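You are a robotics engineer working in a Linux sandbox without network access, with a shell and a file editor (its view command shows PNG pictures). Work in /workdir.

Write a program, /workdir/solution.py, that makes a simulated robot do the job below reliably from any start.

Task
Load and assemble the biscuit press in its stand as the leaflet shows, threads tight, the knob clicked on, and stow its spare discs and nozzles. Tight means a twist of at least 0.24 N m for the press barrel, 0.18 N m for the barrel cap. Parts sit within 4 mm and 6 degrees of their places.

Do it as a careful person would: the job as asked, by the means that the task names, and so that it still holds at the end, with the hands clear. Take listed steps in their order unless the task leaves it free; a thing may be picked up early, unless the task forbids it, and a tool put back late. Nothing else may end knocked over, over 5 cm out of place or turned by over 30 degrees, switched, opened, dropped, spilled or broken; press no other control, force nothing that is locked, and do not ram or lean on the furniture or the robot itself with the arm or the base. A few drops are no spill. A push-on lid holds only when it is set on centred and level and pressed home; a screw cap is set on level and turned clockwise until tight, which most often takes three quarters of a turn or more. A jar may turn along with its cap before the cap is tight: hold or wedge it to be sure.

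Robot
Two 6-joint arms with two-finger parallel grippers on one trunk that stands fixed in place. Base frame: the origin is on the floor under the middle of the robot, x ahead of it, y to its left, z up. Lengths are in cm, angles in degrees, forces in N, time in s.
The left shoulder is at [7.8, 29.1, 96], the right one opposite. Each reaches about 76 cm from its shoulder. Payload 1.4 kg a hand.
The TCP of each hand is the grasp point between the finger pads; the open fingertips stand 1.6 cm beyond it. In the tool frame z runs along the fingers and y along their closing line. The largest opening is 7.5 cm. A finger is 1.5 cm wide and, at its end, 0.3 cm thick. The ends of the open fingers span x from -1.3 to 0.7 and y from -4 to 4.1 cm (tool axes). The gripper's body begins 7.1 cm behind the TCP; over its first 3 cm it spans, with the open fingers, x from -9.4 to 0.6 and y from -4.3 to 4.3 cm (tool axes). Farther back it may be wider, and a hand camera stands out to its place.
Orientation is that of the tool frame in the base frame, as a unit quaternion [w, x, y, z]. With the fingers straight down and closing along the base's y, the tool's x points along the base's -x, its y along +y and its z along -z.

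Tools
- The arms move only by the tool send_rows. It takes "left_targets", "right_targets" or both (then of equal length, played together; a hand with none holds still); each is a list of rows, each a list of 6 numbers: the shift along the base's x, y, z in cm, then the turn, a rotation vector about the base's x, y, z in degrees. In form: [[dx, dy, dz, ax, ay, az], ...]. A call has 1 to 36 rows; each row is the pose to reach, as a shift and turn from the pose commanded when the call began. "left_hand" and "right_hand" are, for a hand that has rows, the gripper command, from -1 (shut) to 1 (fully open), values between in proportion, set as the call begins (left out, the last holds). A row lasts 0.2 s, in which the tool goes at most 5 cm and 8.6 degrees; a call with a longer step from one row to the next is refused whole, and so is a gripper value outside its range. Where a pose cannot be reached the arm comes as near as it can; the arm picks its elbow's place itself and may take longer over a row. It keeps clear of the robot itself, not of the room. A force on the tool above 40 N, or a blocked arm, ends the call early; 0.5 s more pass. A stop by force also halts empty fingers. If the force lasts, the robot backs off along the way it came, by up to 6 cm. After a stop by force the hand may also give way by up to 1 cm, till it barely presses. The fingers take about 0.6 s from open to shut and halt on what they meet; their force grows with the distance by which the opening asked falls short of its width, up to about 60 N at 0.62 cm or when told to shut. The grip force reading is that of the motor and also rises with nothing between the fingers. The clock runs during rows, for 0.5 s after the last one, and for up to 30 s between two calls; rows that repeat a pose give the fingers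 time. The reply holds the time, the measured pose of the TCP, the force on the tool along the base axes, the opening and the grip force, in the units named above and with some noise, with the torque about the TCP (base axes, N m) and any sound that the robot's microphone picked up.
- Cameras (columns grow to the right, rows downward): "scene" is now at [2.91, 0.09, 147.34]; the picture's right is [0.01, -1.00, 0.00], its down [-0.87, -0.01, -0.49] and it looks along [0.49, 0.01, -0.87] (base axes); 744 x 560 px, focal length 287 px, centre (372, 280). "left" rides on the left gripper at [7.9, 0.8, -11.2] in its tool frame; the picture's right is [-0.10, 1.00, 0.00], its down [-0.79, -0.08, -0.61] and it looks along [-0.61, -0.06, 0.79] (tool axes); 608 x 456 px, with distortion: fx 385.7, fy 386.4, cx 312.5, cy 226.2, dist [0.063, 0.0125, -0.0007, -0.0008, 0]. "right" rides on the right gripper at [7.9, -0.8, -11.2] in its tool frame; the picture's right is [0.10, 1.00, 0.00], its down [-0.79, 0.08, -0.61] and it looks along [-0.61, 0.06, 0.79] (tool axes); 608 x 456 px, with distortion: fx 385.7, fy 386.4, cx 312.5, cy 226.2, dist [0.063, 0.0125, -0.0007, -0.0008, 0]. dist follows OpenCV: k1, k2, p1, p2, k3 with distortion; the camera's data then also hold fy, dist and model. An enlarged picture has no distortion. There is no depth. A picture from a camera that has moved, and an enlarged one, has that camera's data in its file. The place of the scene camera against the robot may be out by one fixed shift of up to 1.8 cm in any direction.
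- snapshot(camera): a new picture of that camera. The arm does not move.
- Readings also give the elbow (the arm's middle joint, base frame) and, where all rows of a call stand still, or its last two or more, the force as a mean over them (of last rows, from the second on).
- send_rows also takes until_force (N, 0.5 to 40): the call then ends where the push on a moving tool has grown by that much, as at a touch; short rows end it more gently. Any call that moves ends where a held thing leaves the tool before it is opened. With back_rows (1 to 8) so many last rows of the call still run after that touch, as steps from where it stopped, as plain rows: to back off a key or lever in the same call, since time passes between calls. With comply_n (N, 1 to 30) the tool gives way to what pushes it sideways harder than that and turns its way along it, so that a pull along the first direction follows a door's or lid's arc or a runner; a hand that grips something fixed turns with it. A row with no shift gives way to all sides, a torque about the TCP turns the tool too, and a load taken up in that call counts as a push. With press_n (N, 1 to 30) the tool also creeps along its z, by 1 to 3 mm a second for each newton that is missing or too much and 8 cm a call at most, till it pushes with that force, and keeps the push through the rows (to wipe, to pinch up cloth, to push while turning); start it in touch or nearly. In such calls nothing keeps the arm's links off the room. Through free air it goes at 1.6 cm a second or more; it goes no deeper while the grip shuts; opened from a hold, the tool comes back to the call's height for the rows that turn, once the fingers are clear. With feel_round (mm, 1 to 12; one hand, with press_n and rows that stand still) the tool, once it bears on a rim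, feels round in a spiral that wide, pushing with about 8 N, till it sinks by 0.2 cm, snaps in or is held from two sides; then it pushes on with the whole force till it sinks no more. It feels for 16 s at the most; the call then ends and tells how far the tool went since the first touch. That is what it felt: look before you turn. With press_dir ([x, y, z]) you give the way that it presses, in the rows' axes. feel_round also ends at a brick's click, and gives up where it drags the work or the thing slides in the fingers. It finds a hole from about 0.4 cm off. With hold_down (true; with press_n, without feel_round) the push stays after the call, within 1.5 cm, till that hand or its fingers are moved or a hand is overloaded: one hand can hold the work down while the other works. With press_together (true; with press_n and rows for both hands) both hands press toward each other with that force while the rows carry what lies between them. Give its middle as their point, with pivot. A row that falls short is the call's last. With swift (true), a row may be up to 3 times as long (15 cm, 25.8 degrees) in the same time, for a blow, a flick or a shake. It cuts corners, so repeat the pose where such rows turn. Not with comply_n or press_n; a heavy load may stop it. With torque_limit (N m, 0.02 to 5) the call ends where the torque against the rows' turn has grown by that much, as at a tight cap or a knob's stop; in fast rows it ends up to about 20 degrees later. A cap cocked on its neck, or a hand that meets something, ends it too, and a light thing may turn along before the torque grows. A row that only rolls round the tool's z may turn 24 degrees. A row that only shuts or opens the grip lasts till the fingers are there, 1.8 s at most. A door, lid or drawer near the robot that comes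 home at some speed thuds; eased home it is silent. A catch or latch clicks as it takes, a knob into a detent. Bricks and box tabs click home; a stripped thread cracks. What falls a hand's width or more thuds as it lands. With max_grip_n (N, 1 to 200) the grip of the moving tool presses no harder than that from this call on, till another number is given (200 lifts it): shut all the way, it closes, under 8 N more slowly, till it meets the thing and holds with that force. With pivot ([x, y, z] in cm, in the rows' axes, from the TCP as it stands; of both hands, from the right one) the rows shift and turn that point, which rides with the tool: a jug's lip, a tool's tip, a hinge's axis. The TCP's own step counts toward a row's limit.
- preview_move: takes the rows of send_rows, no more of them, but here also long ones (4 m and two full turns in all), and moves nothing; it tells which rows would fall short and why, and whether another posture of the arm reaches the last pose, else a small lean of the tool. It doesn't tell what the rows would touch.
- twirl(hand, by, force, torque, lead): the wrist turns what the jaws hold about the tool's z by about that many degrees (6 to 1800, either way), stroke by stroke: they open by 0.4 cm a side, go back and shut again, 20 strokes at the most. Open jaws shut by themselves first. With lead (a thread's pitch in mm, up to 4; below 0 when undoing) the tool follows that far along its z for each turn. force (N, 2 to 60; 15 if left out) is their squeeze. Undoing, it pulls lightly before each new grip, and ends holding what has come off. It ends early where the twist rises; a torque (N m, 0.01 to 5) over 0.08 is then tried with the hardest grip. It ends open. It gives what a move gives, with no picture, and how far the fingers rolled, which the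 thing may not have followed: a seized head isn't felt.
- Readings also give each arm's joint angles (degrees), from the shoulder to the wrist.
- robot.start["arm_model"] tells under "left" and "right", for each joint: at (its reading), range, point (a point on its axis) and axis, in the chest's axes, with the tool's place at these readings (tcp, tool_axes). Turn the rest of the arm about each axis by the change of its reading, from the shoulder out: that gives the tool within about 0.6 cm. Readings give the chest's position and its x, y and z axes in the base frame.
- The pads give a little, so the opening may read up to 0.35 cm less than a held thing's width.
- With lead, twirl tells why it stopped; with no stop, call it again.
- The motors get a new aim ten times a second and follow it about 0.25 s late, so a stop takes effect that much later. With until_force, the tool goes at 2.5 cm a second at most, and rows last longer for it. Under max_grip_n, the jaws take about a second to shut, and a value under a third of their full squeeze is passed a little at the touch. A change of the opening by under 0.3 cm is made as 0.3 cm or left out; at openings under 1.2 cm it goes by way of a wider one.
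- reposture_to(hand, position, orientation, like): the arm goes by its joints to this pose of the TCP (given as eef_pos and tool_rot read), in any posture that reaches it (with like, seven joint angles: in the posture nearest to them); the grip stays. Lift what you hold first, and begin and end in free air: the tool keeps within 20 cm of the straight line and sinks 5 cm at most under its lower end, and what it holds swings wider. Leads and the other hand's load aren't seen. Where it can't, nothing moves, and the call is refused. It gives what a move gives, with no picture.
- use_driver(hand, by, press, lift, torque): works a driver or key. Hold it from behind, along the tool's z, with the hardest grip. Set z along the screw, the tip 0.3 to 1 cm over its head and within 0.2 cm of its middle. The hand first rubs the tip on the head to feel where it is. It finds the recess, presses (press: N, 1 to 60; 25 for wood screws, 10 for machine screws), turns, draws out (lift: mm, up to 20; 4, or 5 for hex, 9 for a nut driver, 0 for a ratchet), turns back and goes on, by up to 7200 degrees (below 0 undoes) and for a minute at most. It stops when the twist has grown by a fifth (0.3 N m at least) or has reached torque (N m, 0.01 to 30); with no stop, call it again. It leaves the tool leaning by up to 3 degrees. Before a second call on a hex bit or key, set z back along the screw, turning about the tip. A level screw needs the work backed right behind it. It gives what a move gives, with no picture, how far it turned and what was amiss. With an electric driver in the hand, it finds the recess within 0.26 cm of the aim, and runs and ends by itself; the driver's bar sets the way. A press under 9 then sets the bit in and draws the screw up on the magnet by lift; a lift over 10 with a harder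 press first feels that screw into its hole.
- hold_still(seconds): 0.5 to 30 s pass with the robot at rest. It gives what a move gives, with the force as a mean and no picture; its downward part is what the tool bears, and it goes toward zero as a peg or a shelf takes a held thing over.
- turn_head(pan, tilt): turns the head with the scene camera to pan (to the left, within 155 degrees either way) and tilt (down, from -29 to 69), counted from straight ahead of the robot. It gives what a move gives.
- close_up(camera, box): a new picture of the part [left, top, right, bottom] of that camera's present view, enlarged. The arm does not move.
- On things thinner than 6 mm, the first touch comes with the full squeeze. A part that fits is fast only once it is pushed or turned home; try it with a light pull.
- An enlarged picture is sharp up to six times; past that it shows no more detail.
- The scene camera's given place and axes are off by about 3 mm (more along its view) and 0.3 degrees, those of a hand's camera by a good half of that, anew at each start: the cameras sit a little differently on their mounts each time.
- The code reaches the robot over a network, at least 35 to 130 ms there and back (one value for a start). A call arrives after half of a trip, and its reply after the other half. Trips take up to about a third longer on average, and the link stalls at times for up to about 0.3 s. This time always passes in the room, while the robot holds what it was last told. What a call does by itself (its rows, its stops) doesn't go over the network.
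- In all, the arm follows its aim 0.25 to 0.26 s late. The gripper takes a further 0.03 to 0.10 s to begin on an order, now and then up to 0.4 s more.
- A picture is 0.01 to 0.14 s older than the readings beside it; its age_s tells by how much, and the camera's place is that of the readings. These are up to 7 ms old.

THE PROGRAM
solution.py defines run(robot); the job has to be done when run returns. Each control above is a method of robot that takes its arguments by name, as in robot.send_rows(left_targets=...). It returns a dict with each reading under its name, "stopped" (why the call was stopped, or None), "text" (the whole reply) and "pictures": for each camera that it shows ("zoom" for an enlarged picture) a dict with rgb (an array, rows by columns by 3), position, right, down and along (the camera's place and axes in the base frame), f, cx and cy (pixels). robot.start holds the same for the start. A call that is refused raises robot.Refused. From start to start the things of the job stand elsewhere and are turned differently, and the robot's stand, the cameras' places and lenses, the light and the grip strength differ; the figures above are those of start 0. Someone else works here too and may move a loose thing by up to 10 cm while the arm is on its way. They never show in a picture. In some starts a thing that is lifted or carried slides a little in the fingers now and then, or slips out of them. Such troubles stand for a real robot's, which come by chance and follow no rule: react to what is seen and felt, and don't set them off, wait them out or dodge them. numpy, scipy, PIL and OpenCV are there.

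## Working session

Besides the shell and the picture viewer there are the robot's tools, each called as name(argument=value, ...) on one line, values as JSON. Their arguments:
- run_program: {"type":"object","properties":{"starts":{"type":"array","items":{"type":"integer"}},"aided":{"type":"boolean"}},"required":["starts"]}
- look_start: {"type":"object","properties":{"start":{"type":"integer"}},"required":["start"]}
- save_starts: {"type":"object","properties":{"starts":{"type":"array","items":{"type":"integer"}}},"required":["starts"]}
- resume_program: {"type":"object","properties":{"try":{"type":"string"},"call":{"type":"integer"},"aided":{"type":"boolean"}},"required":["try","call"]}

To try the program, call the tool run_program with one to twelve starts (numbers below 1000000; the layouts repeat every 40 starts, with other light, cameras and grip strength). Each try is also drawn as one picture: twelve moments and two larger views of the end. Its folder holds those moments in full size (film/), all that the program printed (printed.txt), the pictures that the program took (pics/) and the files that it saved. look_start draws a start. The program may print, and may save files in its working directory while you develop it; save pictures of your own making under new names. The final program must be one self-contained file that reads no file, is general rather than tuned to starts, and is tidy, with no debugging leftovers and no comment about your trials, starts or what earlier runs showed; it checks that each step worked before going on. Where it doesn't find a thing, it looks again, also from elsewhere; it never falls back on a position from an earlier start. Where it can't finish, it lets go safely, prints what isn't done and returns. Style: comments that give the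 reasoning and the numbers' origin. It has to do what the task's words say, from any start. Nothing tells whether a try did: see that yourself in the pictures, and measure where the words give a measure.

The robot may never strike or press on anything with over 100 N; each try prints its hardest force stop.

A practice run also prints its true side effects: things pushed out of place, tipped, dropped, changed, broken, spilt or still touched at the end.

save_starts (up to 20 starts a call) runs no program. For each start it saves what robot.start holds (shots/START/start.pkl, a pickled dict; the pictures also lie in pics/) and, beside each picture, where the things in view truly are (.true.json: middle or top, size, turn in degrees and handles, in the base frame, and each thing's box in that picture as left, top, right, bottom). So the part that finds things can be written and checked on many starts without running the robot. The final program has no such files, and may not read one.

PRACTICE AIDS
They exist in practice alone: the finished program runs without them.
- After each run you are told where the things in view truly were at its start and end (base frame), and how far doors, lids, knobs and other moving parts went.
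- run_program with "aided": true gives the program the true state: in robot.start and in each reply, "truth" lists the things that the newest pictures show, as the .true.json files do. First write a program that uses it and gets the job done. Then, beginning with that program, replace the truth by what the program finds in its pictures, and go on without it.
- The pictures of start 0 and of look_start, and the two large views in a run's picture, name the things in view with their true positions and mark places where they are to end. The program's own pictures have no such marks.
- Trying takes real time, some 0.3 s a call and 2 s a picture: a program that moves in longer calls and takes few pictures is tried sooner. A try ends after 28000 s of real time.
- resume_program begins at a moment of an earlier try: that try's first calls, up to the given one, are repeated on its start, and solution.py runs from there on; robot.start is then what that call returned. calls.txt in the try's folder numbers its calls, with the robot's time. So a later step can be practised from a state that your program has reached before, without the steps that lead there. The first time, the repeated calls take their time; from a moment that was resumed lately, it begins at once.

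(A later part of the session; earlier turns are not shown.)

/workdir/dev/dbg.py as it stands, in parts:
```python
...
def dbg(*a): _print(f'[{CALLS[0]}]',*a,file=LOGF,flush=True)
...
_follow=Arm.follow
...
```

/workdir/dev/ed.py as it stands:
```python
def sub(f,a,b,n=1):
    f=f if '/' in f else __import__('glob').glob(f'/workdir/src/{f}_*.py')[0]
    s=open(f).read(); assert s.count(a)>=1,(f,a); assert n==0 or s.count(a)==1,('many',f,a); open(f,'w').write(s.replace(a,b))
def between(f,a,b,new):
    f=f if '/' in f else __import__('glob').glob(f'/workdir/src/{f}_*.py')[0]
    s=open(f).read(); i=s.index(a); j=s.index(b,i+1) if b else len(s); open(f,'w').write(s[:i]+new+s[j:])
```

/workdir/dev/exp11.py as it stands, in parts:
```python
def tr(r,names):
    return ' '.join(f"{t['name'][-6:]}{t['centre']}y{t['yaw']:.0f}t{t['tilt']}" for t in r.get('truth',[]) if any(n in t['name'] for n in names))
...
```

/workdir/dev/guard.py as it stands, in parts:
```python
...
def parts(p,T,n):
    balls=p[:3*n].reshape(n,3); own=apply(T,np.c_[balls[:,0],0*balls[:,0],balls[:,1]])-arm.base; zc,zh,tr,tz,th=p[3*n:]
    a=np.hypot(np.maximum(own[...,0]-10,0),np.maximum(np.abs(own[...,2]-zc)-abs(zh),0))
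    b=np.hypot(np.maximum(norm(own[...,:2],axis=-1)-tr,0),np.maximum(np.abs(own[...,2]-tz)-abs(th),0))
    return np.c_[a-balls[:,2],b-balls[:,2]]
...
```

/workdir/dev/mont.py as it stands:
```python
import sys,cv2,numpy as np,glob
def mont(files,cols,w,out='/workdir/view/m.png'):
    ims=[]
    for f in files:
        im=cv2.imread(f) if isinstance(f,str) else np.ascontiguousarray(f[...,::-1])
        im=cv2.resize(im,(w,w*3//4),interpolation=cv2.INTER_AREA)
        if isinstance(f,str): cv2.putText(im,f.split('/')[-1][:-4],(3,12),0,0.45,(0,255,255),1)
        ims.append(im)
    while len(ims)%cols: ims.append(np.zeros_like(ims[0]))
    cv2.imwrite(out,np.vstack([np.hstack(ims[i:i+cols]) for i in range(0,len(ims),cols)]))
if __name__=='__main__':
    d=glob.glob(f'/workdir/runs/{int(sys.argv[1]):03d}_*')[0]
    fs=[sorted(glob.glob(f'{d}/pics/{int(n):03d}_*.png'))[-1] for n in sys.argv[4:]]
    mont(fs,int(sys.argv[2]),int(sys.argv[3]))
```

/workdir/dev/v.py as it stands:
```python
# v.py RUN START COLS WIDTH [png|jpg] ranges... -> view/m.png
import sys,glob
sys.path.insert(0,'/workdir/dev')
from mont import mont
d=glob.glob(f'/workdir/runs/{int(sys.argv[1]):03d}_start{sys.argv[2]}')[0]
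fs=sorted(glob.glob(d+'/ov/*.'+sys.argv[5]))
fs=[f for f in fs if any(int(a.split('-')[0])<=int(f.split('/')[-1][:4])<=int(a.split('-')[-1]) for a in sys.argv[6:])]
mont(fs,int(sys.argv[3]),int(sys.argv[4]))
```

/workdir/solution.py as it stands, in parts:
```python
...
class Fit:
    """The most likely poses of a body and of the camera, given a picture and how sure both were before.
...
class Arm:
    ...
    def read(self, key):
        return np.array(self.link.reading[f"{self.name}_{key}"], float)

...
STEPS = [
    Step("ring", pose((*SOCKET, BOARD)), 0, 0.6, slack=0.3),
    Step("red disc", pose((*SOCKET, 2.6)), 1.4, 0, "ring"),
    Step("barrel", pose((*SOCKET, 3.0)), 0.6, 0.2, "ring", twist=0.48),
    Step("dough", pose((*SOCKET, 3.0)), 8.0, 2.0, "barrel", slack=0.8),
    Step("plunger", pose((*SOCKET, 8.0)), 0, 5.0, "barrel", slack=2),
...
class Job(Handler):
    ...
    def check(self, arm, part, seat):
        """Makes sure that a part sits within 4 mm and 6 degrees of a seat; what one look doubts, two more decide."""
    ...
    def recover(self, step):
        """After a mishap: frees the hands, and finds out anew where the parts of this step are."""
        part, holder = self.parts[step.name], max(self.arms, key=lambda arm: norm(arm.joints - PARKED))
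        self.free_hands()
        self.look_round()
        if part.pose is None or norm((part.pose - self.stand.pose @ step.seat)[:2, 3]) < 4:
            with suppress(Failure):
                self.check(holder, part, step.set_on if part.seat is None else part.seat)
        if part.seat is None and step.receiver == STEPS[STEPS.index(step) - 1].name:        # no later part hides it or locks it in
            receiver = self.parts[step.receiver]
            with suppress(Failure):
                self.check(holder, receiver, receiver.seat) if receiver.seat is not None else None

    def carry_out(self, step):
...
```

```bash
cd /workdir && cat dev/dbg.py dev/exp11.py dev/plans.py dev/log.sh
```

```text
# ---- development wrappers ----
import pickle,time,os,traceback,sys,glob
exec(open('/workdir/dev/draw.py').read())
np.set_printoptions(precision=2,suppress=True,linewidth=200)
LOGF=open('dbg.txt','w'); CALLS=[0]; W=[None]; FITS=[]; TIMES={}; T0=time.time()
_print=print
def dbg(*a): _print(f'[{CALLS[0]}]',*a,file=LOGF,flush=True)
_call=Link.call
def call(self,control,**k):
    t0=time.time(); r=_call(self,control,**k); TIMES[control]=TIMES.get(control,np.zeros(2))+(1,time.time()-t0)
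    if control!='preview_move': CALLS[0]+=1
    if r.get('stopped') or 'sound' in r.get('text','').lower() or 'hear' in r.get('text','').lower(): dbg('TEXT',control,r.get('stopped'),[l for l in r['text'].split('\n') if not l.startswith(('left_','right_','chest','head','t:'))])
    return r
Link.call=call
def wrapfit(name):
    f=getattr(World,name)
    def g(self,arm,picture,*a,**k):
        del FITS[:]; n=0; r=f(self,arm,picture,*a,**k)
        ft=max(FITS[n:],key=lambda x:x.score) if FITS[n:] else None
        if ft is not None:
            dbg(' ',name,getattr(ft.body,'name','?'),r,f'sc {ft.score:.2f} col {ft.colour_share(0):.2f} seen {ft.seen:.0f} cam',ft.state[:6],'body',ft.state[6:])
            if name!='sight_fingers':
                cv2.imwrite(f'ov/{CALLS[0]:04d}.png',np.asarray(picture.shot['rgb'])[...,::-1])
                pickle.dump(dict(shot={k:v for k,v in picture.shot.items() if k!='rgb'},hue=self.hues[arm.name],start=ft.start,prior=ft.prior,state=ft.state,score=ft.score,truth=self.link.reading.get('truth'),stand=self.stand.pose,result=(r,ft.body.pose),name=ft.body.name,held=ft.body.held,opening=arm.opening,
                    others=[(getattr(b,'name','hand'),b.pose,b.held) for b in ft.others]),open(f"ov/{CALLS[0]:04d}_{len(picture.__dict__.get('dbgfits',[]))}.pkl",'wb'))
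            picture.__dict__.setdefault('dbgfits',[]).append(ft)
            cv2.imwrite(f'ov/{CALLS[0]:04d}_{arm.name[0]}.jpg',overlay(picture.dbgfits,1.5,crop=False)[...,::-1])
        del FITS[:]
        return r
    setattr(World,name,g)
os.makedirs('ov',exist_ok=True)
_refine=Fit.refine
def refine(self):
    _refine(self); FITS.append(self); del FITS[:-40]; return self
Fit.refine=refine
wrapfit('sight'); wrapfit('sight_fingers'); wrapfit('sight_load')
VERB=[False]; JV=[False]
_follow=Arm.follow
def follow(self,path,*a,**k):
    q0=self.joints; r=_follow(self,path,*a,**k)
    if VERB[0]: dbg('   follow at',(self.tool()@self.hold)[:3,3] if self.load else apply(self.tool(),TIP),'miss',step_between(self.tool(),self.tool(path[-1])),'F',self.read('contact_force'))
    if JV[0]: dbg('   J want',path[-1]-q0,'miss',path[-1]-self.joints,'drag',self.drag[0],self.drag[1])
    return r
Arm.follow=follow
_settle=Arm.settle
def settle(self,T,point=TIP,*a,**k):
    c=CALLS[0]; _settle(self,T,point,*a,**k); dbg('  settle',CALLS[0]-c,'calls, miss',apply(T,point)-apply(self.tool(),point),step_between(self.tool(),T)[3:])
Arm.settle=settle
_sf=Arm.set_fingers
def sf(self,o,*a,**k):
    _sf(self,o,*a,**k); dbg('  fingers',o,'->',self.opening,self.read('finger_force'))
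Arm.set_fingers=sf
def save(w,tag):
    st=dict(calls=CALLS[0],hues=w.hues,room={k:v for k,v in w.room.__dict__.items() if k not in('parts','busy')},overview=(w.overview.shot,w.overview.table_hue),
        parts={n:{k:(v.name if k=='carrier' and v else v) for k,v in p.__dict__.items() if k in('pose','seat','held','carrier','laid_out','done','not_at')} for n,p in w.parts.items()},
        arms=[{k:(v.name if k=='load' and v else v) for k,v in a.__dict__.items() if k!='link'} for a in w.arms],
        extra={k:v for k,v in w.__dict__.items() if isinstance(v,(int,float,set,bool,np.ndarray))})
    pickle.dump(st,open(f'state_{CALLS[0]}.pkl','wb')); dbg('SAVED',tag)
def restore(cls,robot,path):
    st=pickle.load(open(path,'rb'))
    pics=robot.start.get('pictures',{})
    for n in('left','right'): pics.setdefault(n,st['overview'][0])
    robot.start['pictures']=pics
    for k,v in (('chest position',[0.02,-0.02,96.0]),): robot.start.setdefault(k,v)
    w=cls(robot); w.hues=st['hues']; w.room.__dict__.update(st['room']); w.overview=Picture(*st['overview']); CALLS[0]=st['calls']; w.__dict__.update(st['extra'])
    for n,d in st['parts'].items(): w.parts[n].__dict__.update(d); w.parts[n].carrier=w.parts.get(d.get('carrier'))
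    for a,d in zip(w.arms,st['arms']):
        a.__dict__.update(d); a.load=w.parts[d['load']] if d['load'] else None
    return w

def begin(cls,robot):
    if robot.start['t']>0:
        path=open('/workdir/dev/resume.txt').read().strip(); return restore(cls,robot,glob.glob('/workdir/runs/'+path)[0])
    w=cls(robot); w.survey(); dbg({n:(p.middle.round(1).tolist() if p.pose is not None else None) for n,p in w.parts.items()}); save(w,'survey'); return w
def tr(r,names):
    return ' '.join(f"{t['name'][-6:]}{t['centre']}y{t['yaw']:.0f}t{t['tilt']}" for t in r.get('truth',[]) if any(n in t['name'] for n in names))
def wraplog(cls,name,verb=False,show=lambda r:r):
    f=getattr(cls,name)
    def g(self,*a,**k):
        old=VERB[0]; VERB[0]=verb or old; t=time.process_time()
        try: r=f(self,*a,**k)
        finally: VERB[0]=old
        dbg(name,show(r),f'{time.process_time()-t:.1f}s'); return r
    setattr(cls,name,g)
wraplog(Handler,'lower',True); wraplog(Job,'stroke'); wraplog(Job,'turning_range',show=lambda r:(r[0].name,angle(r[1][:3,2],-Z),r[2]))
wraplog(Job,'take',show=lambda r:(r[0].arm.name,round(r[0].cost,1),'tilt',angle((r[0].target@r[0].grip)[:3,2],-Z).round()))
_bd=Arm.bear_down
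def bd(self,path,force,**k):
    r=_bd(self,path,force,**k); dbg('   bear',force,'z',self.tool()[2,3].round(2),'lag',(path[-1]-self.joints)[5].round(2),'F',self.read('contact_force'),'M',self.read('moment')); return r
Arm.bear_down=bd
def print(*a): _print(*a); dbg('PRINT',*a)
wraplog(World,'look_round',show=lambda r:{n[:6]:(p.middle.round().astype(int).tolist() if p.pose is not None else None) for n,p in W[0].parts.items() if p.seat is None}); wraplog(World,'find_missing',show=lambda r:[p.name for p in W[0].missing()]); wraplog(Job,'push_knob')
_co=Job.carry_out
def co(self,step):
    _co(self,step)
    dbg('DONE',step.name,f"t={self.link.reading['t']:.0f}",tr(self.link.reading,[step.name.split()[-1]])); save(self,step.name)
Job.carry_out=co
_ss=Job.sight_seated
def ss(self,arm,picture,part):
    e=part.pose; del FITS[:]; r=_ss(self,arm,picture,part)
    if part.name in('dough','red disc'): cv2.imwrite(f'ov/{CALLS[0]:04d}.png',np.asarray(picture.shot['rgb'])[...,::-1])
    dbg('seated?',part.name,None if r is None else ((apply(r,Z*part.grip)-apply(e,Z*part.grip)),angle(e[:3,2],r[:3,2]).round(1)),np.array([f.score for f in FITS]) if FITS else ''); return r
Job.sight_seated=ss
_run=run; _Job=Job
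def run(robot):
    global Job
    def make(robot):
        w=W[0]=begin(_Job,robot); w.survey=lambda:None; return w
    Job=make
    try: _run(robot)
    except Exception: dbg(traceback.format_exc())
    dbg('TIMES',{k:v.round().tolist() for k,v in TIMES.items()},'cpu',round(time.process_time()),'wall',round(time.time()-T0))
    if W[0]:
        try:
            r=W[0].link.call('snapshot',camera='scene'); cv2.imwrite('end.png',np.asarray(W[0].enlarged(W[0].stand.middle+(4,0,0),(12,16)).shot['rgb'])[...,::-1])
        except Exception: pass
exec(open('/workdir/dev/lib.py').read())
import os
NAMES={'press stand':'stand','six-sided end ring':'ring','chilled dough roll':'dough','plunger':'plunger','press barrel':'barrel','barrel cap':'cap','plunger knob':'knob','saucer':'saucer','drying block':'drying block'}
def world(n,err=None):
    if os.path.exists(f'/workdir/surv/{n}.pkl'):
        j=Job(Fake(n)); st=pickle.load(open(f'/workdir/surv/{n}.pkl','rb')); j.room.__dict__.update(st['room']); j.note='real'
        for k,d in st['parts'].items(): j.parts[k].__dict__.update(d); j.parts[k].carrier=j.parts.get(d['carrier'])
        for a in j.arms: a.error[8]=j.room.table-73
        return j
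    f=Fake(n); j=Job(f); j.room.table=73.0; noz=['first nozzle','second nozzle']; L=layout(n)
    for t in L:
        nm=NAMES.get(t['name']) or (noz.pop(0) if t['name']=='piping nozzle' and noz else None)
        if not nm: continue
        p=j.parts[nm]; base=upright((*t['centre'][:2],73),t['yaw'])
        if nm=='barrel':
            pic=Picture(f.start['pictures']['scene']); opts=[]
            for by in (0,90,180,270):
                T=base@upright((0,0,0),by)@p.laid_out; T[:2,3]+=np.array(t['centre'][:2])-apply(T,Z*5)[:2]
                opts.append((Fit(pic,Body(p.solids,T),lying(1.5,3),[]).slide(2.5).refine().score,by,T))
            sc,by,p.pose=max(opts,key=lambda o:o[0]); j.note=f'[by{by} {sc:.2f}]'
        elif nm=='dough': p.pose=base@p.laid_out
        else: p.pose=base
    r=j.parts['drying block']
    if r.pose is not None:
        j.parts['red disc'].pose=r.pose@pose((*PEDESTAL,2.2)); j.parts['blue disc'].pose=r.pose@on_edge(*BLOCK_SLOTS[0],1.2); j.parts['yellow disc'].pose=r.pose@on_edge(*BLOCK_SLOTS[1],1.2)
    j.overview=Picture(f.start['pictures']['scene']); chart_table(j.room,j.overview,j.room.bodies())
    j.room.bare=np.maximum(j.room.bare,np.where((np.arange(190)[:,None]*.5+5<45)&(np.arange(190)[:,None]*.5+5>20)&(np.abs(np.arange(320)*.5-75)<36),6,0))
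    if err is not None:
        for a in j.arms: a.error[:6]=err.normal(0,2,6)
    return j
BY=0
def dry(j,out):
    for step in STEPS:
        p=j.parts[step.name]
        if p.pose is None: out.append(f'{step.name[:4]}:?'); continue
        got=[]
        def pick(part,g): got.append(g); part.carrier=None
        def set_down(arm,t): p.pose=t
        j.pick,j.set_down=pick,set_down
        try: j.take(step,p); out.append(f"{step.name[:4]}:"+'+'.join(f'{g.arm.name[0]}{g.cost:.0f}'+(f'R{angle(g.grip[:3,2],-Z):.0f}' if step.seat[2,2]<.5 and g.width>1 else '') for g in got))
        except Failure as e: out.append(f'{step.name[:4]}:FAIL')
        p.seat=step.seat; j.move_with_stand()
        try:
            if step.twist: a,g,l=j.turning_range(p,p.pose); out.append(f'({a.name[0]}{l:.0f})')
            if step.click: h,g,pu,k=j.share_out(); out.append(f'({h.name[0]})')
        except Failure as e: out.append('(FAIL)')
if __name__=='__main__':
    for n in (map(int,sys.argv[1:]) if sys.argv[1:] else range(40)):
        t0=time.time(); j=world(n); out=[]
        if j.stand.pose is None: print(n,'no stand'); continue
        dry(j,out); print(n,getattr(j,'note',''),' '.join(o.split(':')[-1] if 'FAIL' not in o and '?' not in o else o for o in out),f'{time.time()-t0:.0f}s',flush=True)
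#!/bin/bash
# log.sh RUN [from to] : brief or full dbg log
f=$(ls -d /workdir/runs/$(printf %03d $1)_*${S:+start$S} | head -1)/dbg.txt
if [ -z "$2" ]; then grep -v -e '   bear' -e 'follow at' -e '  sight' -e '  settle' -e '  fingers' -e ' J want' -e '^  File' -e '^    ' -e SAVED $f | sed 's/np.float64//g' | cut -c1-220
else awk -F'[][]' -v a=$2 -v b=$3 '($2>=a&&$2<=b)' $f | sed 's/np.float64//g; s/  */ /g' | cut -c1-200; fi
```

```bash
cd /workdir && python3 dev/plans.py 19 38 4 3 8 12 2>&1 | tail -20
```

```text
19 real ring:? r0 l6+l0 (l180) doug:? l0 l1 (l180) knob:? r0 r0 r1 r2 3s
38 real r2 r1 l6+l2 (r100) r2 l3 l4 (r90) l3 (l) r2R68 r0 r2 r1 3s
4 real l0 r2 l6+l4+l0 (l180) l0 l1 l1 (l180) l1 (l) r2 r1 r2 r0 7s
3 real l1 r0 l11+l0 (r180) r0 r0 l1 (r180) r1 (l) l4 l4 r1 r0 4s
8 real r0 r0 l4+r0 (r180) r0 l4 r3 (r180) r1 (l) r0R90 r1R83 r0 l1 3s
12 real l11+r2 r1 l8+r1 (r110) r2 l3 l5 (r110) l3 (l) r2 r0 r1 r2 3s
```

```bash
cd /workdir && python3 - <<'EOF'
exec(open('/workdir/dev/ed.py').read())
sub('j','''        if part.seat is None and step.receiver == STEPS[STEPS.index(step) - 1].name:        # no later part hides it or locks it in
            receiver = self.parts[step.receiver]
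            with suppress(Failure):
                self.check(holder, receiver, receiver.seat) if receiver.seat is not None else None
''','''        receiver = self.parts[STEPS[STEPS.index(step) - 1].name]        # the one part that no later one hides or locks in
        if part.seat is None and receiver.name == step.receiver and receiver.seat is not None:
            with suppress(Failure):
                self.check(holder, receiver, receiver.seat)
''')
s=open('/workdir/dev/dbg.py').read()
s=s.replace('''    q0=self.joints; r=_follow(self,path,*a,**k)
''','''    q0=self.joints; d0=self.drag.copy(); r=_follow(self,path,*a,**k)
    pickle.dump(dict(c=CALLS[0],arm=self.name,q0=q0,path=np.array(path),q=self.joints,drag=d0,F=self.read('contact_force'),load=self.load.name if self.load else None),FOL); FOL.flush()
''').replace("VERB=[False]; JV=[False]","VERB=[False]; JV=[False]; FOL=open('follows.pkl','wb')")
open('/workdir/dev/dbg.py','w').write(s)
s=open('/workdir/dev/exp11.py').read()
s=s.replace("_run=run; _Job=Job","""_sot=Job.set_on_thread
def sot(self,arm,goal):
    global refine
    old=Fit.refine
    def rf(f):
        old(f)
        if getattr(f.body,'name','')=='ring' and abs(f.prior[8,8]-1/0.16)<0.01: dbg('ring look',f.state[6:9],f'sc {f.score:.2f}',tr(self.link.reading,['ring','barrel']))
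        return f
    Fit.refine=rf
    try: return _sot(self,arm,goal)
    finally: Fit.refine=old
Job.set_on_thread=sot
_run=run; _Job=Job""")
open('/workdir/dev/exp11.py','w').write(s)
EOF
dev/mk.sh dev/dbg.py dev/exp11.py && python3 -c "import ast;ast.parse(open('solution.py').read())"; cat dev/mk.sh
```

```text
#!/bin/bash
# usage: mk.sh [dev file]  -> solution.py
cd /workdir; cat src/[a-z]_*.py > solution.py
for f in "$@"; do cat $f >> solution.py; done
python3 -c "compile(open('/workdir/solution.py').read(),'s','exec')"
```

run_program(starts=[4,19,8,38,3,2], aided=true)

```text
start 4: the program ran to its end; ended at 1195 s after 599 calls; force stops 0; side effects: none; picture: runs/049_start4/film.png
truly, at the start (base frame, cm): press stand middle [50.5, 6.6, 74.9], turned -82.0 degrees; six-sided end ring middle [37.1, 24.0, 73.8], turned 4.0 degrees; pattern disc middle [49.0, -12.6, 75.4], turned -93.0 degrees; pattern disc middle [50.7, -20.0, 76.4], turned -93.0 degrees; pattern disc middle [46.3, -19.8, 76.4], turned -93.0 degrees; chilled dough roll middle [32.1, 11.0, 75.9], turned 88.0 degrees; plunger middle [31.0, 0.3, 77.6], turned 73.0 degrees; piping nozzle middle [37.7, 2.1, 74.9], turned -46.0 degrees; piping nozzle middle [39.0, -15.8, 74.9], turned 63.0 degrees; press barrel middle [57.5, 29.3, 75.3], turned 35.0 degrees; barrel cap middle [44.5, 35.0, 73.7], turned 112.0 degrees; plunger knob middle [54.3, 43.1, 74.4], turned -98.0 degrees; saucer middle [32.1, 11.0, 73.6], turned 88.0 degrees; drying block middle [48.8, -16.4, 74.4], turned -93.0 degrees; leaflet middle [68.4, 3.0, 86.3], turned -89.0 degrees; pineapple biscuit middle [32.4, 53.6, 74.5], turned -70.0 degrees
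truly, at the end (base frame, cm): press stand middle [50.5, 6.6, 74.9], turned -82.0 degrees; six-sided end ring middle [49.7, 12.4, 76.0], turned -23.0 degrees; pattern disc middle [49.6, 12.4, 75.8], turned -107.0 degrees; pattern disc middle [48.5, 4.0, 77.4], turned -83.0 degrees; pattern disc middle [53.1, 4.5, 77.4], turned 103.0 degrees; chilled dough roll middle [49.8, 12.4, 78.5], turned -44.0 degrees; plunger middle [49.7, 12.4, 85.6], turned -154.0 degrees; piping nozzle middle [49.3, -2.1, 77.1], turned 172.0 degrees; piping nozzle middle [54.1, -1.4, 77.1], turned 22.0 degrees; press barrel middle [49.7, 12.4, 81.0], turned 67.0 degrees; barrel cap middle [49.7, 12.4, 85.8], turned 149.0 degrees; plunger knob middle [49.7, 12.4, 90.5], turned 84.0 degrees; pineapple biscuit middle [32.4, 53.6, 74.5], turned -70.0 degrees; pineapple biscuit middle [32.4, 59.5, 74.5], turned -110.0 degrees; pineapple biscuit middle [38.2, 53.6, 74.5], turned 170.0 degrees; biscuit sheet middle [35.3, 59.5, 73.4], turned -90.0 degrees
The press is assembled.

start 19: the program ran to its end; ended at 1504 s after 808 calls; force stops 0; side effects: none; picture: runs/049_start19/film.png
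truly, at the start (base frame, cm): press stand middle [30.1, -0.8, 74.9], turned -93.0 degrees; six-sided end ring middle [20.1, 13.2, 73.8], turned 3.0 degrees; pattern disc middle [37.1, -16.3, 75.4], turned -91.0 degrees; pattern disc middle [39.0, -23.6, 76.4], turned -91.0 degrees; pattern disc middle [34.6, -23.5, 76.4], turned -91.0 degrees; chilled dough roll middle [17.4, -1.2, 75.9], turned 81.0 degrees; plunger middle [35.2, 14.2, 77.6], turned 5.0 degrees; piping nozzle middle [23.7, -27.6, 74.9], turned 96.0 degrees; piping nozzle middle [19.1, -19.5, 74.9], turned 81.0 degrees; press barrel middle [39.1, 23.8, 75.3], turned -81.0 degrees; barrel cap middle [27.9, 27.2, 73.7], turned -177.0 degrees; plunger knob middle [18.0, 24.6, 74.4], turned -145.0 degrees; saucer middle [17.4, -1.2, 73.6], turned 81.0 degrees; drying block middle [37.0, -20.1, 74.4], turned -91.0 degrees; leaflet middle [53.5, -1.0, 86.3], turned -90.0 degrees; pineapple biscuit middle [23.2, 48.6, 74.5], turned 170.0 degrees
truly, at the end (base frame, cm): press stand middle [30.1, -0.7, 74.9], turned -93.0 degrees; six-sided end ring middle [30.5, 5.1, 76.0], turned -94.0 degrees; pattern disc middle [30.4, 5.1, 75.8], turned 28.0 degrees; pattern disc middle [27.8, -3.0, 77.4], turned 84.0 degrees; pattern disc middle [32.3, -3.2, 77.4], turned -91.0 degrees; chilled dough roll middle [30.6, 5.1, 78.5], turned 170.0 degrees; plunger middle [30.5, 5.1, 85.6], turned -30.0 degrees; piping nozzle middle [21.1, -28.7, 74.9], turned 95.0 degrees; piping nozzle middle [19.1, -19.5, 74.9], turned 81.0 degrees; press barrel middle [30.5, 5.1, 81.0], turned -42.0 degrees; barrel cap middle [30.5, 5.1, 85.8], turned -119.0 degrees; plunger knob middle [30.5, 5.1, 90.5], turned -80.0 degrees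; pineapple biscuit middle [23.2, 48.6, 74.5], turned 170.0 degrees; pineapple biscuit middle [23.2, 54.5, 74.5], turned 130.0 degrees; pineapple biscuit middle [17.3, 54.5, 74.5], turned -110.0 degrees; biscuit sheet middle [20.3, 54.5, 73.4], turned -90.0 degrees
At the barrel: no clear way for the right arm.
At the first nozzle: the first nozzle does not go in.
At the first nozzle: the first nozzle is not where it was.
At the first nozzle: the left hand does not get where it should.
At the first nozzle: the left hand does not get where it should.
At the first nozzle: the fingers did not close on the first nozzle.
At the first nozzle: the left hand does not get where it should.
Not done: first nozzle, second nozzle.

start 8: the program ran to its end; ended at 1132 s after 565 calls; force stops 0; side effects: none; picture: runs/049_start8/film.png
truly, at the start (base frame, cm): press stand middle [44.8, -3.7, 74.9], turned 94.0 degrees; six-sided end ring middle [25.9, 16.3, 73.8], turned -47.0 degrees; pattern disc middle [42.0, -22.7, 75.4], turned -93.0 degrees; pattern disc middle [43.6, -30.1, 76.4], turned -93.0 degrees; pattern disc middle [39.2, -29.8, 76.4], turned -93.0 degrees; chilled dough roll middle [33.7, 4.0, 75.9], turned 91.0 degrees; plunger middle [27.8, 32.1, 77.6], turned 160.0 degrees; piping nozzle middle [29.4, -17.0, 74.9], turned -151.0 degrees; piping nozzle middle [36.1, -8.5, 74.9], turned 72.0 degrees; press barrel middle [50.8, 27.8, 75.3], turned 173.0 degrees; barrel cap middle [39.1, 19.2, 73.7], turned -4.0 degrees; plunger knob middle [42.0, 11.9, 74.4], turned 178.0 degrees; drying block middle [41.7, -26.5, 74.4], turned -93.0 degrees; saucer middle [33.7, 4.0, 73.6], turned 91.0 degrees; leaflet middle [62.6, -9.4,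 86.3], turned -92.0 degrees; pineapple biscuit middle [27.4, 43.6, 74.5], turned -70.0 degrees
truly, at the end (base frame, cm): press stand middle [44.8, -3.7, 74.9], turned 94.0 degrees; six-sided end ring middle [45.2, -9.5, 76.0], turned 152.0 degrees; pattern disc middle [45.2, -9.6, 75.8], turned -147.0 degrees; pattern disc middle [47.1, -1.2, 77.4], turned -87.0 degrees; pattern disc middle [42.2, -1.2, 77.4], turned -86.0 degrees; chilled dough roll middle [45.1, -9.4, 78.5], turned -76.0 degrees; plunger middle [45.1, -9.5, 85.6], turned 163.0 degrees; piping nozzle middle [46.6, 4.8, 77.1], turned -97.0 degrees; piping nozzle middle [41.8, 4.5, 77.1], turned -95.0 degrees; press barrel middle [45.2, -9.5, 81.0], turned 134.0 degrees; barrel cap middle [45.2, -9.5, 85.8], turned -115.0 degrees; plunger knob middle [45.1, -9.5, 90.5], turned 76.0 degrees; pineapple biscuit middle [27.4, 49.5, 74.5], turned -110.0 degrees; pineapple biscuit middle [27.4, 43.6, 74.5], turned -70.0 degrees; pineapple biscuit middle [27.4, 55.4, 74.5], turned -150.0 degrees; pineapple biscuit middle [33.2, 49.5, 74.5], turned 130.0 degrees
The press is assembled.

start 38: the program ran to its end; ended at 2310 s after 946 calls; force stops 0; side effects: none; picture: runs/049_start38/film.png
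truly, at the start (base frame, cm): press stand middle [54.3, -6.8, 74.9], turned -79.0 degrees; six-sided end ring middle [38.3, -8.5, 73.8], turned 123.0 degrees; pattern disc middle [46.4, -27.2, 75.4], turned -98.0 degrees; pattern disc middle [47.4, -34.8, 76.4], turned -98.0 degrees; pattern disc middle [43.0, -34.1, 76.4], turned -98.0 degrees; chilled dough roll middle [39.1, 1.4, 75.9], turned 90.0 degrees; plunger middle [45.4, 29.5, 77.6], turned 105.0 degrees; piping nozzle middle [59.4, -26.6, 74.9], turned 31.0 degrees; piping nozzle middle [35.9, -17.1, 74.9], turned -16.0 degrees; press barrel middle [50.3, 11.9, 75.3], turned -146.0 degrees; barrel cap middle [37.6, 26.3, 73.7], turned 137.0 degrees; plunger knob middle [59.3, 26.6, 74.4], turned -168.0 degrees; saucer middle [39.1, 1.4, 73.6], turned 90.0 degrees; drying block middle [45.8, -31.0, 74.4], turned -98.0 degrees; pineapple biscuit middle [37.4, 43.6, 74.5], turned -70.0 degrees; pineapple biscuit middle [43.2, 43.6, 74.5], turned 170.0 degrees
truly, at the end (base frame, cm): press stand middle [52.2, -6.3, 74.9], turned -79.0 degrees; six-sided end ring middle [51.1, -0.6, 76.0], turned -81.0 degrees; pattern disc middle [51.2, -0.6, 75.8], turned 72.0 degrees; pattern disc middle [47.4, -34.8, 76.4], turned -98.0 degrees; pattern disc middle [43.0, -34.1, 76.4], turned -98.0 degrees; chilled dough roll middle [51.1, -0.8, 78.5], turned -74.0 degrees; plunger middle [51.1, -0.6, 85.6], turned 20.0 degrees; piping nozzle middle [59.4, -26.6, 74.9], turned 31.0 degrees; piping nozzle middle [35.9, -17.1, 74.9], turned -16.0 degrees; press barrel middle [51.1, -0.6, 81.0], turned -19.0 degrees; barrel cap middle [51.1, -0.6, 85.8], turned 22.0 degrees; plunger knob middle [51.8, -5.7, 77.1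], turned -47.0 degrees; pineapple biscuit middle [37.4, 49.5, 74.5], turned -110.0 degrees; pineapple biscuit middle [37.4, 43.6, 74.5], turned -70.0 degrees; pineapple biscuit middle [37.4, 55.4, 74.5], turned -150.0 degrees; biscuit sheet middle [40.3, 49.5, 73.4], turned -90.0 degrees
At the knob: the knob is not seen in its place.
At the knob: no hand can take the knob where it lies.
At the knob: the knob is not seen in its place.
At the knob: the knob is nowhere to be seen.
At the knob: the knob is nowhere to be seen.
At the knob: the knob is nowhere to be seen.
Not done: knob, blue disc, yellow disc, first nozzle, second nozzle.

start 3: the program ran to its end; ended at 1645 s after 835 calls; force stops 0; side effects: none; picture: runs/049_start3/film.png
truly, at the start (base frame, cm): press stand middle [35.5, -1.5, 74.9], turned 83.0 degrees; six-sided end ring middle [27.5, 24.7, 73.8], turned -46.0 degrees; pattern disc middle [36.5, -21.9, 75.4], turned -86.0 degrees; pattern disc middle [39.1, -29.0, 76.4], turned -86.0 degrees; pattern disc middle [34.7, -29.3, 76.4], turned -86.0 degrees; chilled dough roll middle [22.6, -1.0, 75.9], turned 96.0 degrees; plunger middle [20.2, 13.8, 77.6], turned -3.0 degrees; piping nozzle middle [28.1, -32.6, 74.9], turned -27.0 degrees; piping nozzle middle [37.6, -36.4, 74.9], turned 91.0 degrees; press barrel middle [54.8, 24.3, 75.3], turned -87.0 degrees; barrel cap middle [43.1, 21.8, 73.7], turned 58.0 degrees; plunger knob middle [22.0, -22.5, 74.4], turned -5.0 degrees; drying block middle [36.7, -25.7, 74.4], turned -86.0 degrees; saucer middle [22.6, -1.0, 73.6], turned 96.0 degrees; leaflet middle [55.7, -6.0, 86.3], turned -88.0 degrees; pineapple biscuit middle [28.2, 43.6, 74.5], turned 170.0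 degrees
truly, at the end (base frame, cm): press stand middle [35.5, -1.5, 74.9], turned 83.0 degrees; six-sided end ring middle [34.8, -7.3, 76.0], turned 21.0 degrees; pattern disc middle [34.8, -7.2, 75.8], turned -138.0 degrees; pattern disc middle [38.3, 0.5, 77.4], turned -97.0 degrees; pattern disc middle [33.6, 1.1, 77.4], turned -102.0 degrees; chilled dough roll middle [34.9, -7.2, 78.5], turned -161.0 degrees; plunger middle [34.9, -7.3, 85.6], turned -148.0 degrees; piping nozzle middle [34.3, 7.1, 77.1], turned 127.0 degrees; piping nozzle middle [38.9, 6.5, 77.1], turned 103.0 degrees; press barrel middle [34.8, -7.3, 81.0], turned -172.0 degrees; barrel cap middle [34.8, -7.3, 85.8], turned -180.0 degrees; plunger knob middle [34.8, -7.3, 90.5], turned 129.0 degrees; pineapple biscuit middle [22.4, 49.5, 74.5], turned -110.0 degrees; pineapple biscuit middle [22.4, 43.6, 74.5], turned -70.0 degrees; pineapple biscuit middle [28.2, 49.5, 74.5], turned 130.0 degrees; pineapple biscuit middle [28.2, 43.6, 74.5], turned 170.0 degrees
At the barrel: the left hand does not get where it should.
At the dough: the barrel is not seen in its place.
At the dough: the right arm was stopped: stopped in row 7 (right hand): the held thing left the tool; the commanded pose is now the measured one.
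At the blue disc: the fingers did not close on the blue disc.
At the blue disc: the fingers did not close on the blue disc.
The press is assembled.

start 2: the program ran to its end; ended at 1232 s after 637 calls; force stops 0; side effects: none; picture: runs/049_start2/film.png
truly, at the start (base frame, cm): press stand middle [49.9, 4.4, 74.9], turned -93.0 degrees; six-sided end ring middle [46.7, 29.2, 73.8], turned -161.0 degrees; pattern disc middle [58.0, -17.7, 75.4], turned -89.0 degrees; pattern disc middle [60.2, -25.0, 76.4], turned -89.0 degrees; pattern disc middle [55.8, -25.0, 76.4], turned -89.0 degrees; chilled dough roll middle [37.7, 7.3, 75.9], turned 76.0 degrees; plunger middle [55.2, 23.3, 77.6], turned -130.0 degrees; piping nozzle middle [59.9, 9.6, 74.9], turned 48.0 degrees; piping nozzle middle [41.7, -9.9, 74.9], turned 65.0 degrees; press barrel middle [37.3, 27.4, 75.3], turned -128.0 degrees; barrel cap middle [66.8, 38.4, 73.7], turned 7.0 degrees; plunger knob middle [35.1, -5.1, 74.4], turned -19.0 degrees; saucer middle [37.7, 7.3, 73.6], turned 76.0 degrees; pineapple biscuit middle [37.4, 53.6, 74.5], turned -70.0 degrees; pineapple biscuit middle [43.2, 53.6, 74.5], turned 170.0 degrees; pineapple biscuit middle [37.4, 59.5, 74.5], turned -110.0 degrees
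truly, at the end (base frame, cm): press stand middle [48.3, 4.6, 74.9], turned -106.0 degrees; six-sided end ring middle [49.9, 10.2, 76.0], turned 14.0 degrees; pattern disc middle [49.8, 10.2, 75.8], turned -134.0 degrees; pattern disc middle [45.5, 3.0, 77.4], turned -105.0 degrees; pattern disc middle [49.9, 1.7, 77.4], turned 75.0 degrees; chilled dough roll middle [49.7, 10.3, 78.5], turned -166.0 degrees; plunger middle [49.8, 10.2, 85.6], turned -92.0 degrees; piping nozzle middle [43.8, -2.7, 77.1], turned 163.0 degrees; piping nozzle middle [48.3, -4.0, 77.1], turned -111.0 degrees; press barrel middle [49.9, 10.2, 81.0], turned 148.0 degrees; barrel cap middle [49.9, 10.2, 85.8], turned -18.0 degrees; plunger knob middle [49.8, 10.2, 90.5], turned -131.0 degrees; pineapple biscuit middle [37.4, 53.6, 74.5], turned -70.0 degrees; pineapple biscuit middle [37.4, 59.5, 74.5], turned -110.0 degrees; pineapple biscuit middle [43.2, 53.6, 74.5], turned 170.0 degrees; biscuit sheet middle [40.3, 59.5, 73.4], turned -90.0 degrees
The press is assembled.
```

```bash
cd /workdir; S=19 dev/log.sh 49 | grep -v -e '^\[[0-9]*\] stroke' -e 'seated' | cut -c1-200 | tail -75
```

```text
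[26] find_missing [] 1.3s
[36] take ('left', (1.0), 'tilt', (15.0)) 0.3s
[48] lower 0.1581745666272809 0.0s
[51] DONE ring t=132 d ring[30.4, 5.0, 76.0]y-93t0
[51] find_missing [] 0.0s
[64] take ('right', (0.0), 'tilt', (0.0)) 0.3s
[75] lower -0.039992691055658725 0.0s
[79] DONE red disc t=183 n disc[30.4, 5.0, 75.8]y28t0 n disc[39.0, -23.6, 76.4]y-91t93 n disc[34.6, -23.5, 76.4]y-91t93
[79] find_missing [] 0.0s
[99] lower -0.1340324087176441 0.0s
[102] PRINT At the barrel: no clear way for the right arm.
[112] look_round {'stand': [31, 0, 75], 'drying': [38, -19, 75], 'saucer': [18, 0, 74], 'cap': [29, 28, 74], 'barrel': [48, -28, 79], 'dough': [18, 0, 76], 'plunge': [36, 15, 78], 'knob': [19, 26, 75]
[112] find_missing [] 0.0s
[121] take ('right', (0.0), 'tilt', (0.0)) 0.4s
[126] ring look [0.   0.01 0.07] sc 0.44 d ring[30.5, 5.0, 76.0]y-93t0 barrel[30.7, 4.9, 82.6]y-31t1 el cap[27.9, 27.2, 73.7]y-177t0
[133] lower 1.092266019794323 0.0s
[135] ring look [-0.07  0.03  0.61] sc 0.32 d ring[30.5, 5.0, 76.5]y-94t1 barrel[30.6, 5.0, 82.1]y-31t1 el cap[27.9, 27.2, 73.7]y-177t0
[140] lower 0.08784630284760908 0.0s
[143] turning_range ('left', (0.00011459665254114654), 180.0) 0.1s
[195] TEXT send_rows stopped in row 5 (left hand): the torque grew by the amount asked; the commanded pose is now the measured one ["left joints allow a turn about the tool's z of: [210.0, -30.0]", 's
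[202] DONE barrel t=452 barrel[30.4, 5.0, 81.0]y-42t0 el cap[27.9, 27.2, 73.7]y-177t0
[202] find_missing [] 0.0s
[213] take ('left', (2.1), 'tilt', (30.0)) 0.4s
[232] lower -0.15598954184812897 0.1s
[235] DONE dough t=506 h roll[30.5, 4.8, 78.5]y166t0
[235] find_missing [] 0.0s
[244] take ('left', (0.1), 'tilt', (0.0)) 0.5s
[266] lower 0.013477707662119087 0.1s
[269] DONE plunger t=567 lunger[30.5, 5.1, 85.6]y-29t0 r knob[18.0, 24.6, 74.4]y-145t0
[269] find_missing [] 0.0s
[277] take ('left', (0.5), 'tilt', (8.0)) 0.3s
[303] lower 2.793669786335613 0.1s
[325] lower -0.01715001384354764 0.1s
[328] turning_range ('left', (0.00011459665254114654), 180.0) 0.1s
[391] DONE cap t=826 el cap[30.4, 5.1, 85.8]y-122t0
[391] find_missing [] 0.0s
[402] take ('left', (2.1), 'tilt', (30.0)) 0.3s
[418] lower -0.08938062157785964 0.0s
[438] lower 0.3401970605972622 0.0s
[450] lower 0.06795526768631532 0.0s
[454] TEXT send_rows None ["left joints allow a turn about the tool's z of: [160.0, -10.0]", 'heard: snap']
[455] push_knob True 0.2s
[461] DONE knob t=944 r knob[30.5, 5.1, 90.5]y-81t0
[461] find_missing [] 0.0s
[471] take ('right', (1.0), 'tilt', (30.0)) 0.2s
[484] lower 0.018038901865637058 0.0s
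[487] DONE blue disc t=987 n disc[30.4, 5.1, 75.8]y28t0 n disc[39.3, -23.5, 76.4]y-92t88 n disc[32.4, -3.2, 77.4]y-92t90
[487] find_missing [] 0.0s
[497] take ('right', (1.3), 'tilt', (30.0)) 0.2s
[510] lower 0.0026724289258481804 0.0s
[513] DONE yellow disc t=1034 n disc[30.4, 5.1, 75.8]y28t0 n disc[27.6, -3.0, 77.4]y89t89 n disc[32.4, -3.2, 77.4]y-92t91
[513] find_missing [] 0.0s
[525] take ('right', (1.5), 'tilt', (15.0)) 0.4s
[565] lower 1.0699655914487494 0.2s
[604] lower 1.078778218617387 0.2s
[645] lower 0.9162858965844265 0.2s
[646] PRINT At the first nozzle: the first nozzle does not go in.
[664] lower 0.5538167531625646 0.0s
[675] look_round {'stand': [31, 0, 75], 'drying': [38, -19, 75], 'saucer': [18, -1, 74], 'first ': [21, -28, 75], 'second': [20, -18, 75]} 0.6s
[675] find_missing [] 0.0s
[682] PRINT At the first nozzle: the first nozzle is not where it was.
[693] look_round {'stand': [31, 0, 75], 'drying': [38, -19, 75], 'saucer': [18, -1, 74], 'first ': [21, -2, 75], 'second': [20, -18, 75]} 4.8s
[693] find_missing [] 0.0s
[709] PRINT At the first nozzle: the left hand does not get where it should.
[721] look_round {'stand': [31, 0, 75], 'drying': [38, -19, 75], 'saucer': [18, -1, 74], 'first ': [23, -5, 75], 'second': [20, -18, 75]} 0.8s
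[721] find_missing [] 0.0s
[736] PRINT At the first nozzle: the left hand does not get where it should.
[748] look_round {'stand': [31, 0, 75], 'drying': [38, -19, 75], 'saucer': [18, -1, 74], 'first ': [21, -2, 75], 'second': [20, -18, 75]} 5.0s
[748] find_missing [] 0.0s
[764] PRINT At the first nozzle: the fingers did not close on the first nozzle.
[777] look_round {'stand': [31, 0, 75], 'drying': [38, -19, 75], 'saucer': [18, -1, 74], 'first ': [22, -5, 75], 'second': [20, -18, 75]} 0.7s
[777] find_missing [] 0.0s
[798] PRINT At the first nozzle: the left hand does not get where it should.
[806] PRINT Not done: first nozzle, second nozzle.
[806] TIMES {'send_rows': [670.0, 2135.0], 'turn_head': [1.0, 1.0], 'snapshot': [103.0, 125.0], 'close_up': [28.0, 20.0], 'reposture_to': [4.0, 6.0]} cpu 80 wall 2384
```

```bash
cd /workdir && S=19 dev/log.sh 49 513 566; S=19 dev/log.sh 49 645 684; ls runs/049_start19/ov | awk -F_ '$1>=513 && $1<=700' | grep jpg | tr '\n' ' '
```

```text
[513] sight stand True sc 0.70 col 0.91 seen 105 cam [-0.03 0.05 0.02 0.04 -0.15 0.04] body [ 0.02 -0.05 -0. -0. 0. -0.09]
[513] sight yellow disc True sc 0.51 col 0.88 seen 13 cam [ 0.01 -0.02 0. -0. -0. 0. ] body [-0.09 0.18 0.01 0.04 0.43 1.92]
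[513] seated? yellow disc (array([-0.09, 0.18, 0. ]), (2.0)) 
[513] DONE yellow disc t=1034 n disc[30.4, 5.1, 75.8]y28t0 n disc[27.6, -3.0, 77.4]y89t89 n disc[32.4, -3.2, 77.4]y-92t91
[513] SAVED yellow disc
[513] find_missing [] 0.0s
[514] fingers 4.5 -> 4.54 0.1
[516] sight first nozzle True sc 0.61 col 0.89 seen 15 cam [ 0.02 -0. 0.15 0.07 0.18 0.01] body [-0.12 -0.48 -0.01 -0.06 -0.15 0.78]
[518] settle 2 calls, miss [ 0.07 -0.08 0.05] [-0.04 -0.13 0.01]
[520] sight first nozzle True sc 0.27 col 0.85 seen 16 cam [ 0.11 0.18 -0.12 -0.09 -0.14 -0. ] body [-0.29 -0.55 0.01 0.1 0.13 -0.02]
[523] settle 3 calls, miss [ 0.07 -0.04 -0.15] [ 0.08 -0.15 -0.13]
[524] fingers 0 -> 2.37 22.5
[525] take ('right', (1.5), 'tilt', (15.0)) 0.4s
[527] sight stand True sc 0.72 col 0.93 seen 118 cam [-0.01 0.3 0.15 -0.14 -0.71 -0.1 ] body [-0.05 -0.09 -0. 0. 0. -0.02]
[527] sight_load first nozzle True sc 0.26 col 0.59 seen 16 cam [ 0. -0. 0. -0. -0. -0.] body [-0.4 0.17 -0.13 2.23 2.65 1.08]
[530] settle 3 calls, miss [ 0.09 -0.02 -0.15] [-0.08 -0.14 0.4 ]
[531] sight stand True sc 0.70 col 0.92 seen 92 cam [ 0.04 -0.04 0.01 -0.06 -0.13 -0.11] body [-0.07 0.06 -0. 0. 0. 0.18]
[531] sight_load first nozzle True sc 0.26 col 0.62 seen 15 cam [-0. -0. -0. -0. 0. -0.] body [0.04 0.18 0.1 1.94 3.05 0.62]
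[532] settle 1 calls, miss [ 0.07 -0.03 0.2 ] [ 0.08 -0.21 0.18]
[533] follow at [32.97 -8.2 77.36] miss [-0.11 0.04 -0.18 -0.08 0.31 -0.02] F [1.5 0.7 0.1]
[534] follow at [33.01 -8.16 77.21] miss [-0.14 0.01 -0.1 -0.13 0.37 0.08] F [-0.5 -0.4 0.8]
[535] follow at [32.64 -8.27 76.98] miss [ 0.2 0.11 -0.02 -0.1 -0.29 0.14] F [-0.1 -0.1 0.1]
[536] follow at [32.58 -8.31 76.88] miss [ 0.24 0.14 -0.26 0.24 -0.44 0.01] F [-0.3 -0.8 2.7]
[537] follow at [32.54 -8.27 76.88] miss [ 0.26 0.09 -0.39 0.34 -0.58 -0.1 ] F [-1.1 -0.5 2.4]
[538] follow at [32.6 -8.26 76.86] miss [ 0.21 0.09 -0.63 0.25 -0.54 0.12] F [-1.2 -0.5 2.3]
[539] follow at [32.6 -8.19 77.1 ] miss [ 0.15 0.07 0.2 0.24 -0.59 -0.08] F [ 0. -0.2 -1.3]
[540] follow at [32.61 -8.18 76.86] miss [ 0.15 0.07 -0.12 0.19 -0.4 0.11] F [1. 0.3 2.4]
[541] follow at [32.61 -8.18 76.86] miss [ 0.15 0.07 -0.36 0.15 -0.4 0.02] F [0.5 0.2 1.8]
[542] follow at [32.64 -8.16 76.84] miss [ 0.12 0.05 -0.6 0.1 -0.31 0.01] F [-0.7 -0.1 3.2]
[543] follow at [32.77 -8.35 77.24] miss [ 0.07 0.08 0.03 0.09 -0.01 -0.1 ] F [-0.6 -0.8 1. ]
[544] follow at [32.6 -8.46 76.85] miss [ 0.23 0.17 0.06 0.4 -0.5 -0.01] F [-0.6 1. 1.4]
[545] follow at [32.66 -8.45 76.84] miss [ 0.16 0.17 -0.38 0.29 -0.5 0.1 ] F [0.4 0.4 2.2]
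[546] follow at [32.72 -8.38 76.82] miss [ 0.12 0.09 -0.59 0.24 -0.28 -0.01] F [0.4 0.2 3.2]
[547] follow at [32.73 -8.18 77.19] miss [ 0.17 0.11 0.07 0.25 -0.39 -0.01] F [ 0.3 -0.7 -0.6]
[548] follow at [32.71 -8.23 76.87] miss [ 0.19 0.16 -0.05 0.48 -0.55 -0.02] F [-0.5 -0.3 1.2]
[549] follow at [32.71 -8.26 76.84] miss [ 0.19 0.19 -0.34 0.34 -0.51 0.1 ] F [-0.3 0.6 2.6]
[550] follow at [32.73 -8.21 76.84] miss [ 0.17 0.14 -0.61 0.37 -0.41 -0.02] F [0.4 0.5 4.1]
[551] follow at [32.57 -8.2 77.12] miss [ 0.12 0.01 0.23 0.14 -0.2 -0.1 ] F [-0.2 -0.7 -0.8]
[552] follow at [32.6 -8.18 76.85] miss [ 0.07 -0. -0.07 0.01 -0.28 0.03] F [0.6 0.9 2. ]
[553] follow at [32.56 -8.14 76.85] miss [ 0.11 -0.05 -0.33 -0.03 -0.22 -0.07] F [0. 0. 2.2]
[554] follow at [32.6 -8.12 76.84] miss [ 0.07 -0.06 -0.58 -0.22 -0.24 0.06] F [ 0.1 -0.4 2.9]
[555] follow at [33.03 -8.29 77.46] miss [-0.05 0.05 -0.26 -0.13 0.29 0.1 ] F [-0.4 -0.2 0.3]
[556] follow at [33.02 -8.29 76.96] miss [-0.03 0.04 0.21 -0.05 -0. 0.1 ] F [-0.8 -0.3 -0.5]
[557] follow at [33.13 -8.19 76.86] miss [-0.12 -0.06 -0.19 -0.14 0.28 -0.01] F [-0.1 -0.5 0.6]
[558] follow at [33.11 -8.2 76.83] miss [-0.09 -0.05 -0.47 -0.15 0.29 -0. ] F [0.8 0.8 4.1]
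[559] follow at [33.02 -8.15 76.85] miss [-0.01 -0.1 -0.28 -0.15 0.11 -0.09] F [0.3 0.5 2.4]
[560] follow at [33.09 -8.1 76.82] miss [-0.09 -0.14 -0.52 -0.39 0.18 0.04] F [0.2 0. 4.1]
[561] follow at [32.76 -8. 77.33] miss [ 0.05 0.03 0.1 -0.01 -0. -0.01] F [ 1.3 0.2 -0.3]
[562] follow at [32.71 -8.07 76.97] miss [ 0.08 0.1 0.05 -0.06 -0.03 0.11] F [-1.6 -0.5 0.3]
[563] follow at [32.67 -8.09 76.83] miss [ 0.11 0.11 -0.19 0.24 -0.17 -0.02] F [-1.2 -0.8 1.3]
[564] follow at [32.67 -8.05 76.79] miss [ 0.11 0.07 -0.29 0.15 -0.21 -0.01] F [-0.5 -0.6 1.7]
[565] follow at [32.71 -8.03 76.78] miss [ 0.07 0.05 -0.58 0.13 -0.17 -0. ] F [0.7 0.1 3.8]
[565] lower 1.0699655914487494 0.2s
[645] follow at [32.68 -7.92 76.62] miss [ 0.1 0.06 -0.57 0.15 -0.25 -0. ] F [ 0.2 -0.4 4.6]
[645] lower 0.9162858965844265 0.2s
[646] PRINT At the first nozzle: the first nozzle does not go in.
[651] sight_load first nozzle True sc 0.45 col 0.89 seen 14 cam [-0. 0. -0. -0. 0. 0.] body [ 0.44 -0.12 0.56 0.22 -1.2 0.03]
[658] settle 7 calls, miss [ 0.5 0.08 -0.16] [-0.04 -0.38 -0.46]
[659] follow at [ 23.57 -27.9 74.47] miss [ 0.46 0.07 -0.39 0.15 -1.1 0. ] F [-0.7 0. 2.1]
[660] follow at [ 22.33 -28.16 74.08] miss [ 1.63 0.32 -0.26 0.49 -3.28 0.1 ] F [0.3 0.2 1.4]
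[661] follow at [ 21.42 -28.22 73.87] miss [ 2.45 0.36 -0.44 0.77 -5.25 -0.2 ] F [ 2.8 -0.1 10.2]
[662] follow at [ 21.14 -28.28 73.76] miss [ 2.69 0.4 -0.73 0.72 -6.16 -0.09] F [ 2.8 1.9 11.2]
[663] follow at [ 21.14 -28.25 73.76] miss [ 2.68 0.37 -0.9 0.91 -6.45 -0.1 ] F [ 2.9 0.3 11.2]
[664] follow at [ 21.14 -28.25 73.76] miss [ 2.68 0.37 -1.14 0.82 -6.46 0.01] F [ 2. 1.2 10.8]
[664] lower 0.5538167531625646 0.0s
[665] fingers 3.95 -> 3.94 0.0
[675] look_round {'stand': [31, 0, 75], 'drying': [38, -19, 75], 'saucer': [18, -1, 74], 'first ': [21, -28, 75], 'second': [20, -18, 75]} 0.6s
[675] find_missing [] 0.0s
[676] fingers 4.5 -> 4.51 0.1
[678] sight first nozzle False sc 0.17 col 0.82 seen 17 cam [ 0.04 0. 0.1 -0.15 -0.04 0. ] body [-1.5 0.3 -0. 0.13 0.03 -0.08]
[680] sight first nozzle False sc 0.16 col 0.83 seen 17 cam [ 0.06 0.02 0.03 -0.08 0.09 0. ] body [-1.27 -0.41 -0. 0.07 -0.09 0.15]
[682] sight first nozzle False sc 0.16 col 0.81 seen 17 cam [0.05 0. 0.06 0.13 0.06 0. ] body [-1.53 -1.3 -0. -0.12 -0.05 -0.19]
[682] PRINT At the first nozzle: the first nozzle is not where it was.
0513_r.jpg 0516_r.jpg 0520_r.jpg 0527_r.jpg 0531_r.jpg 0568_r.jpg 0572_r.jpg 0607_r.jpg 0610_r.jpg 0651_r.jpg 0678_r.jpg 0680_r.jpg 0682_r.jpg 0697_l.jpg 
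```

```bash
cd /workdir && python3 dev/v.py 49 19 3 640 jpg 516-682 | tail -2
```

```text
(no output)
```

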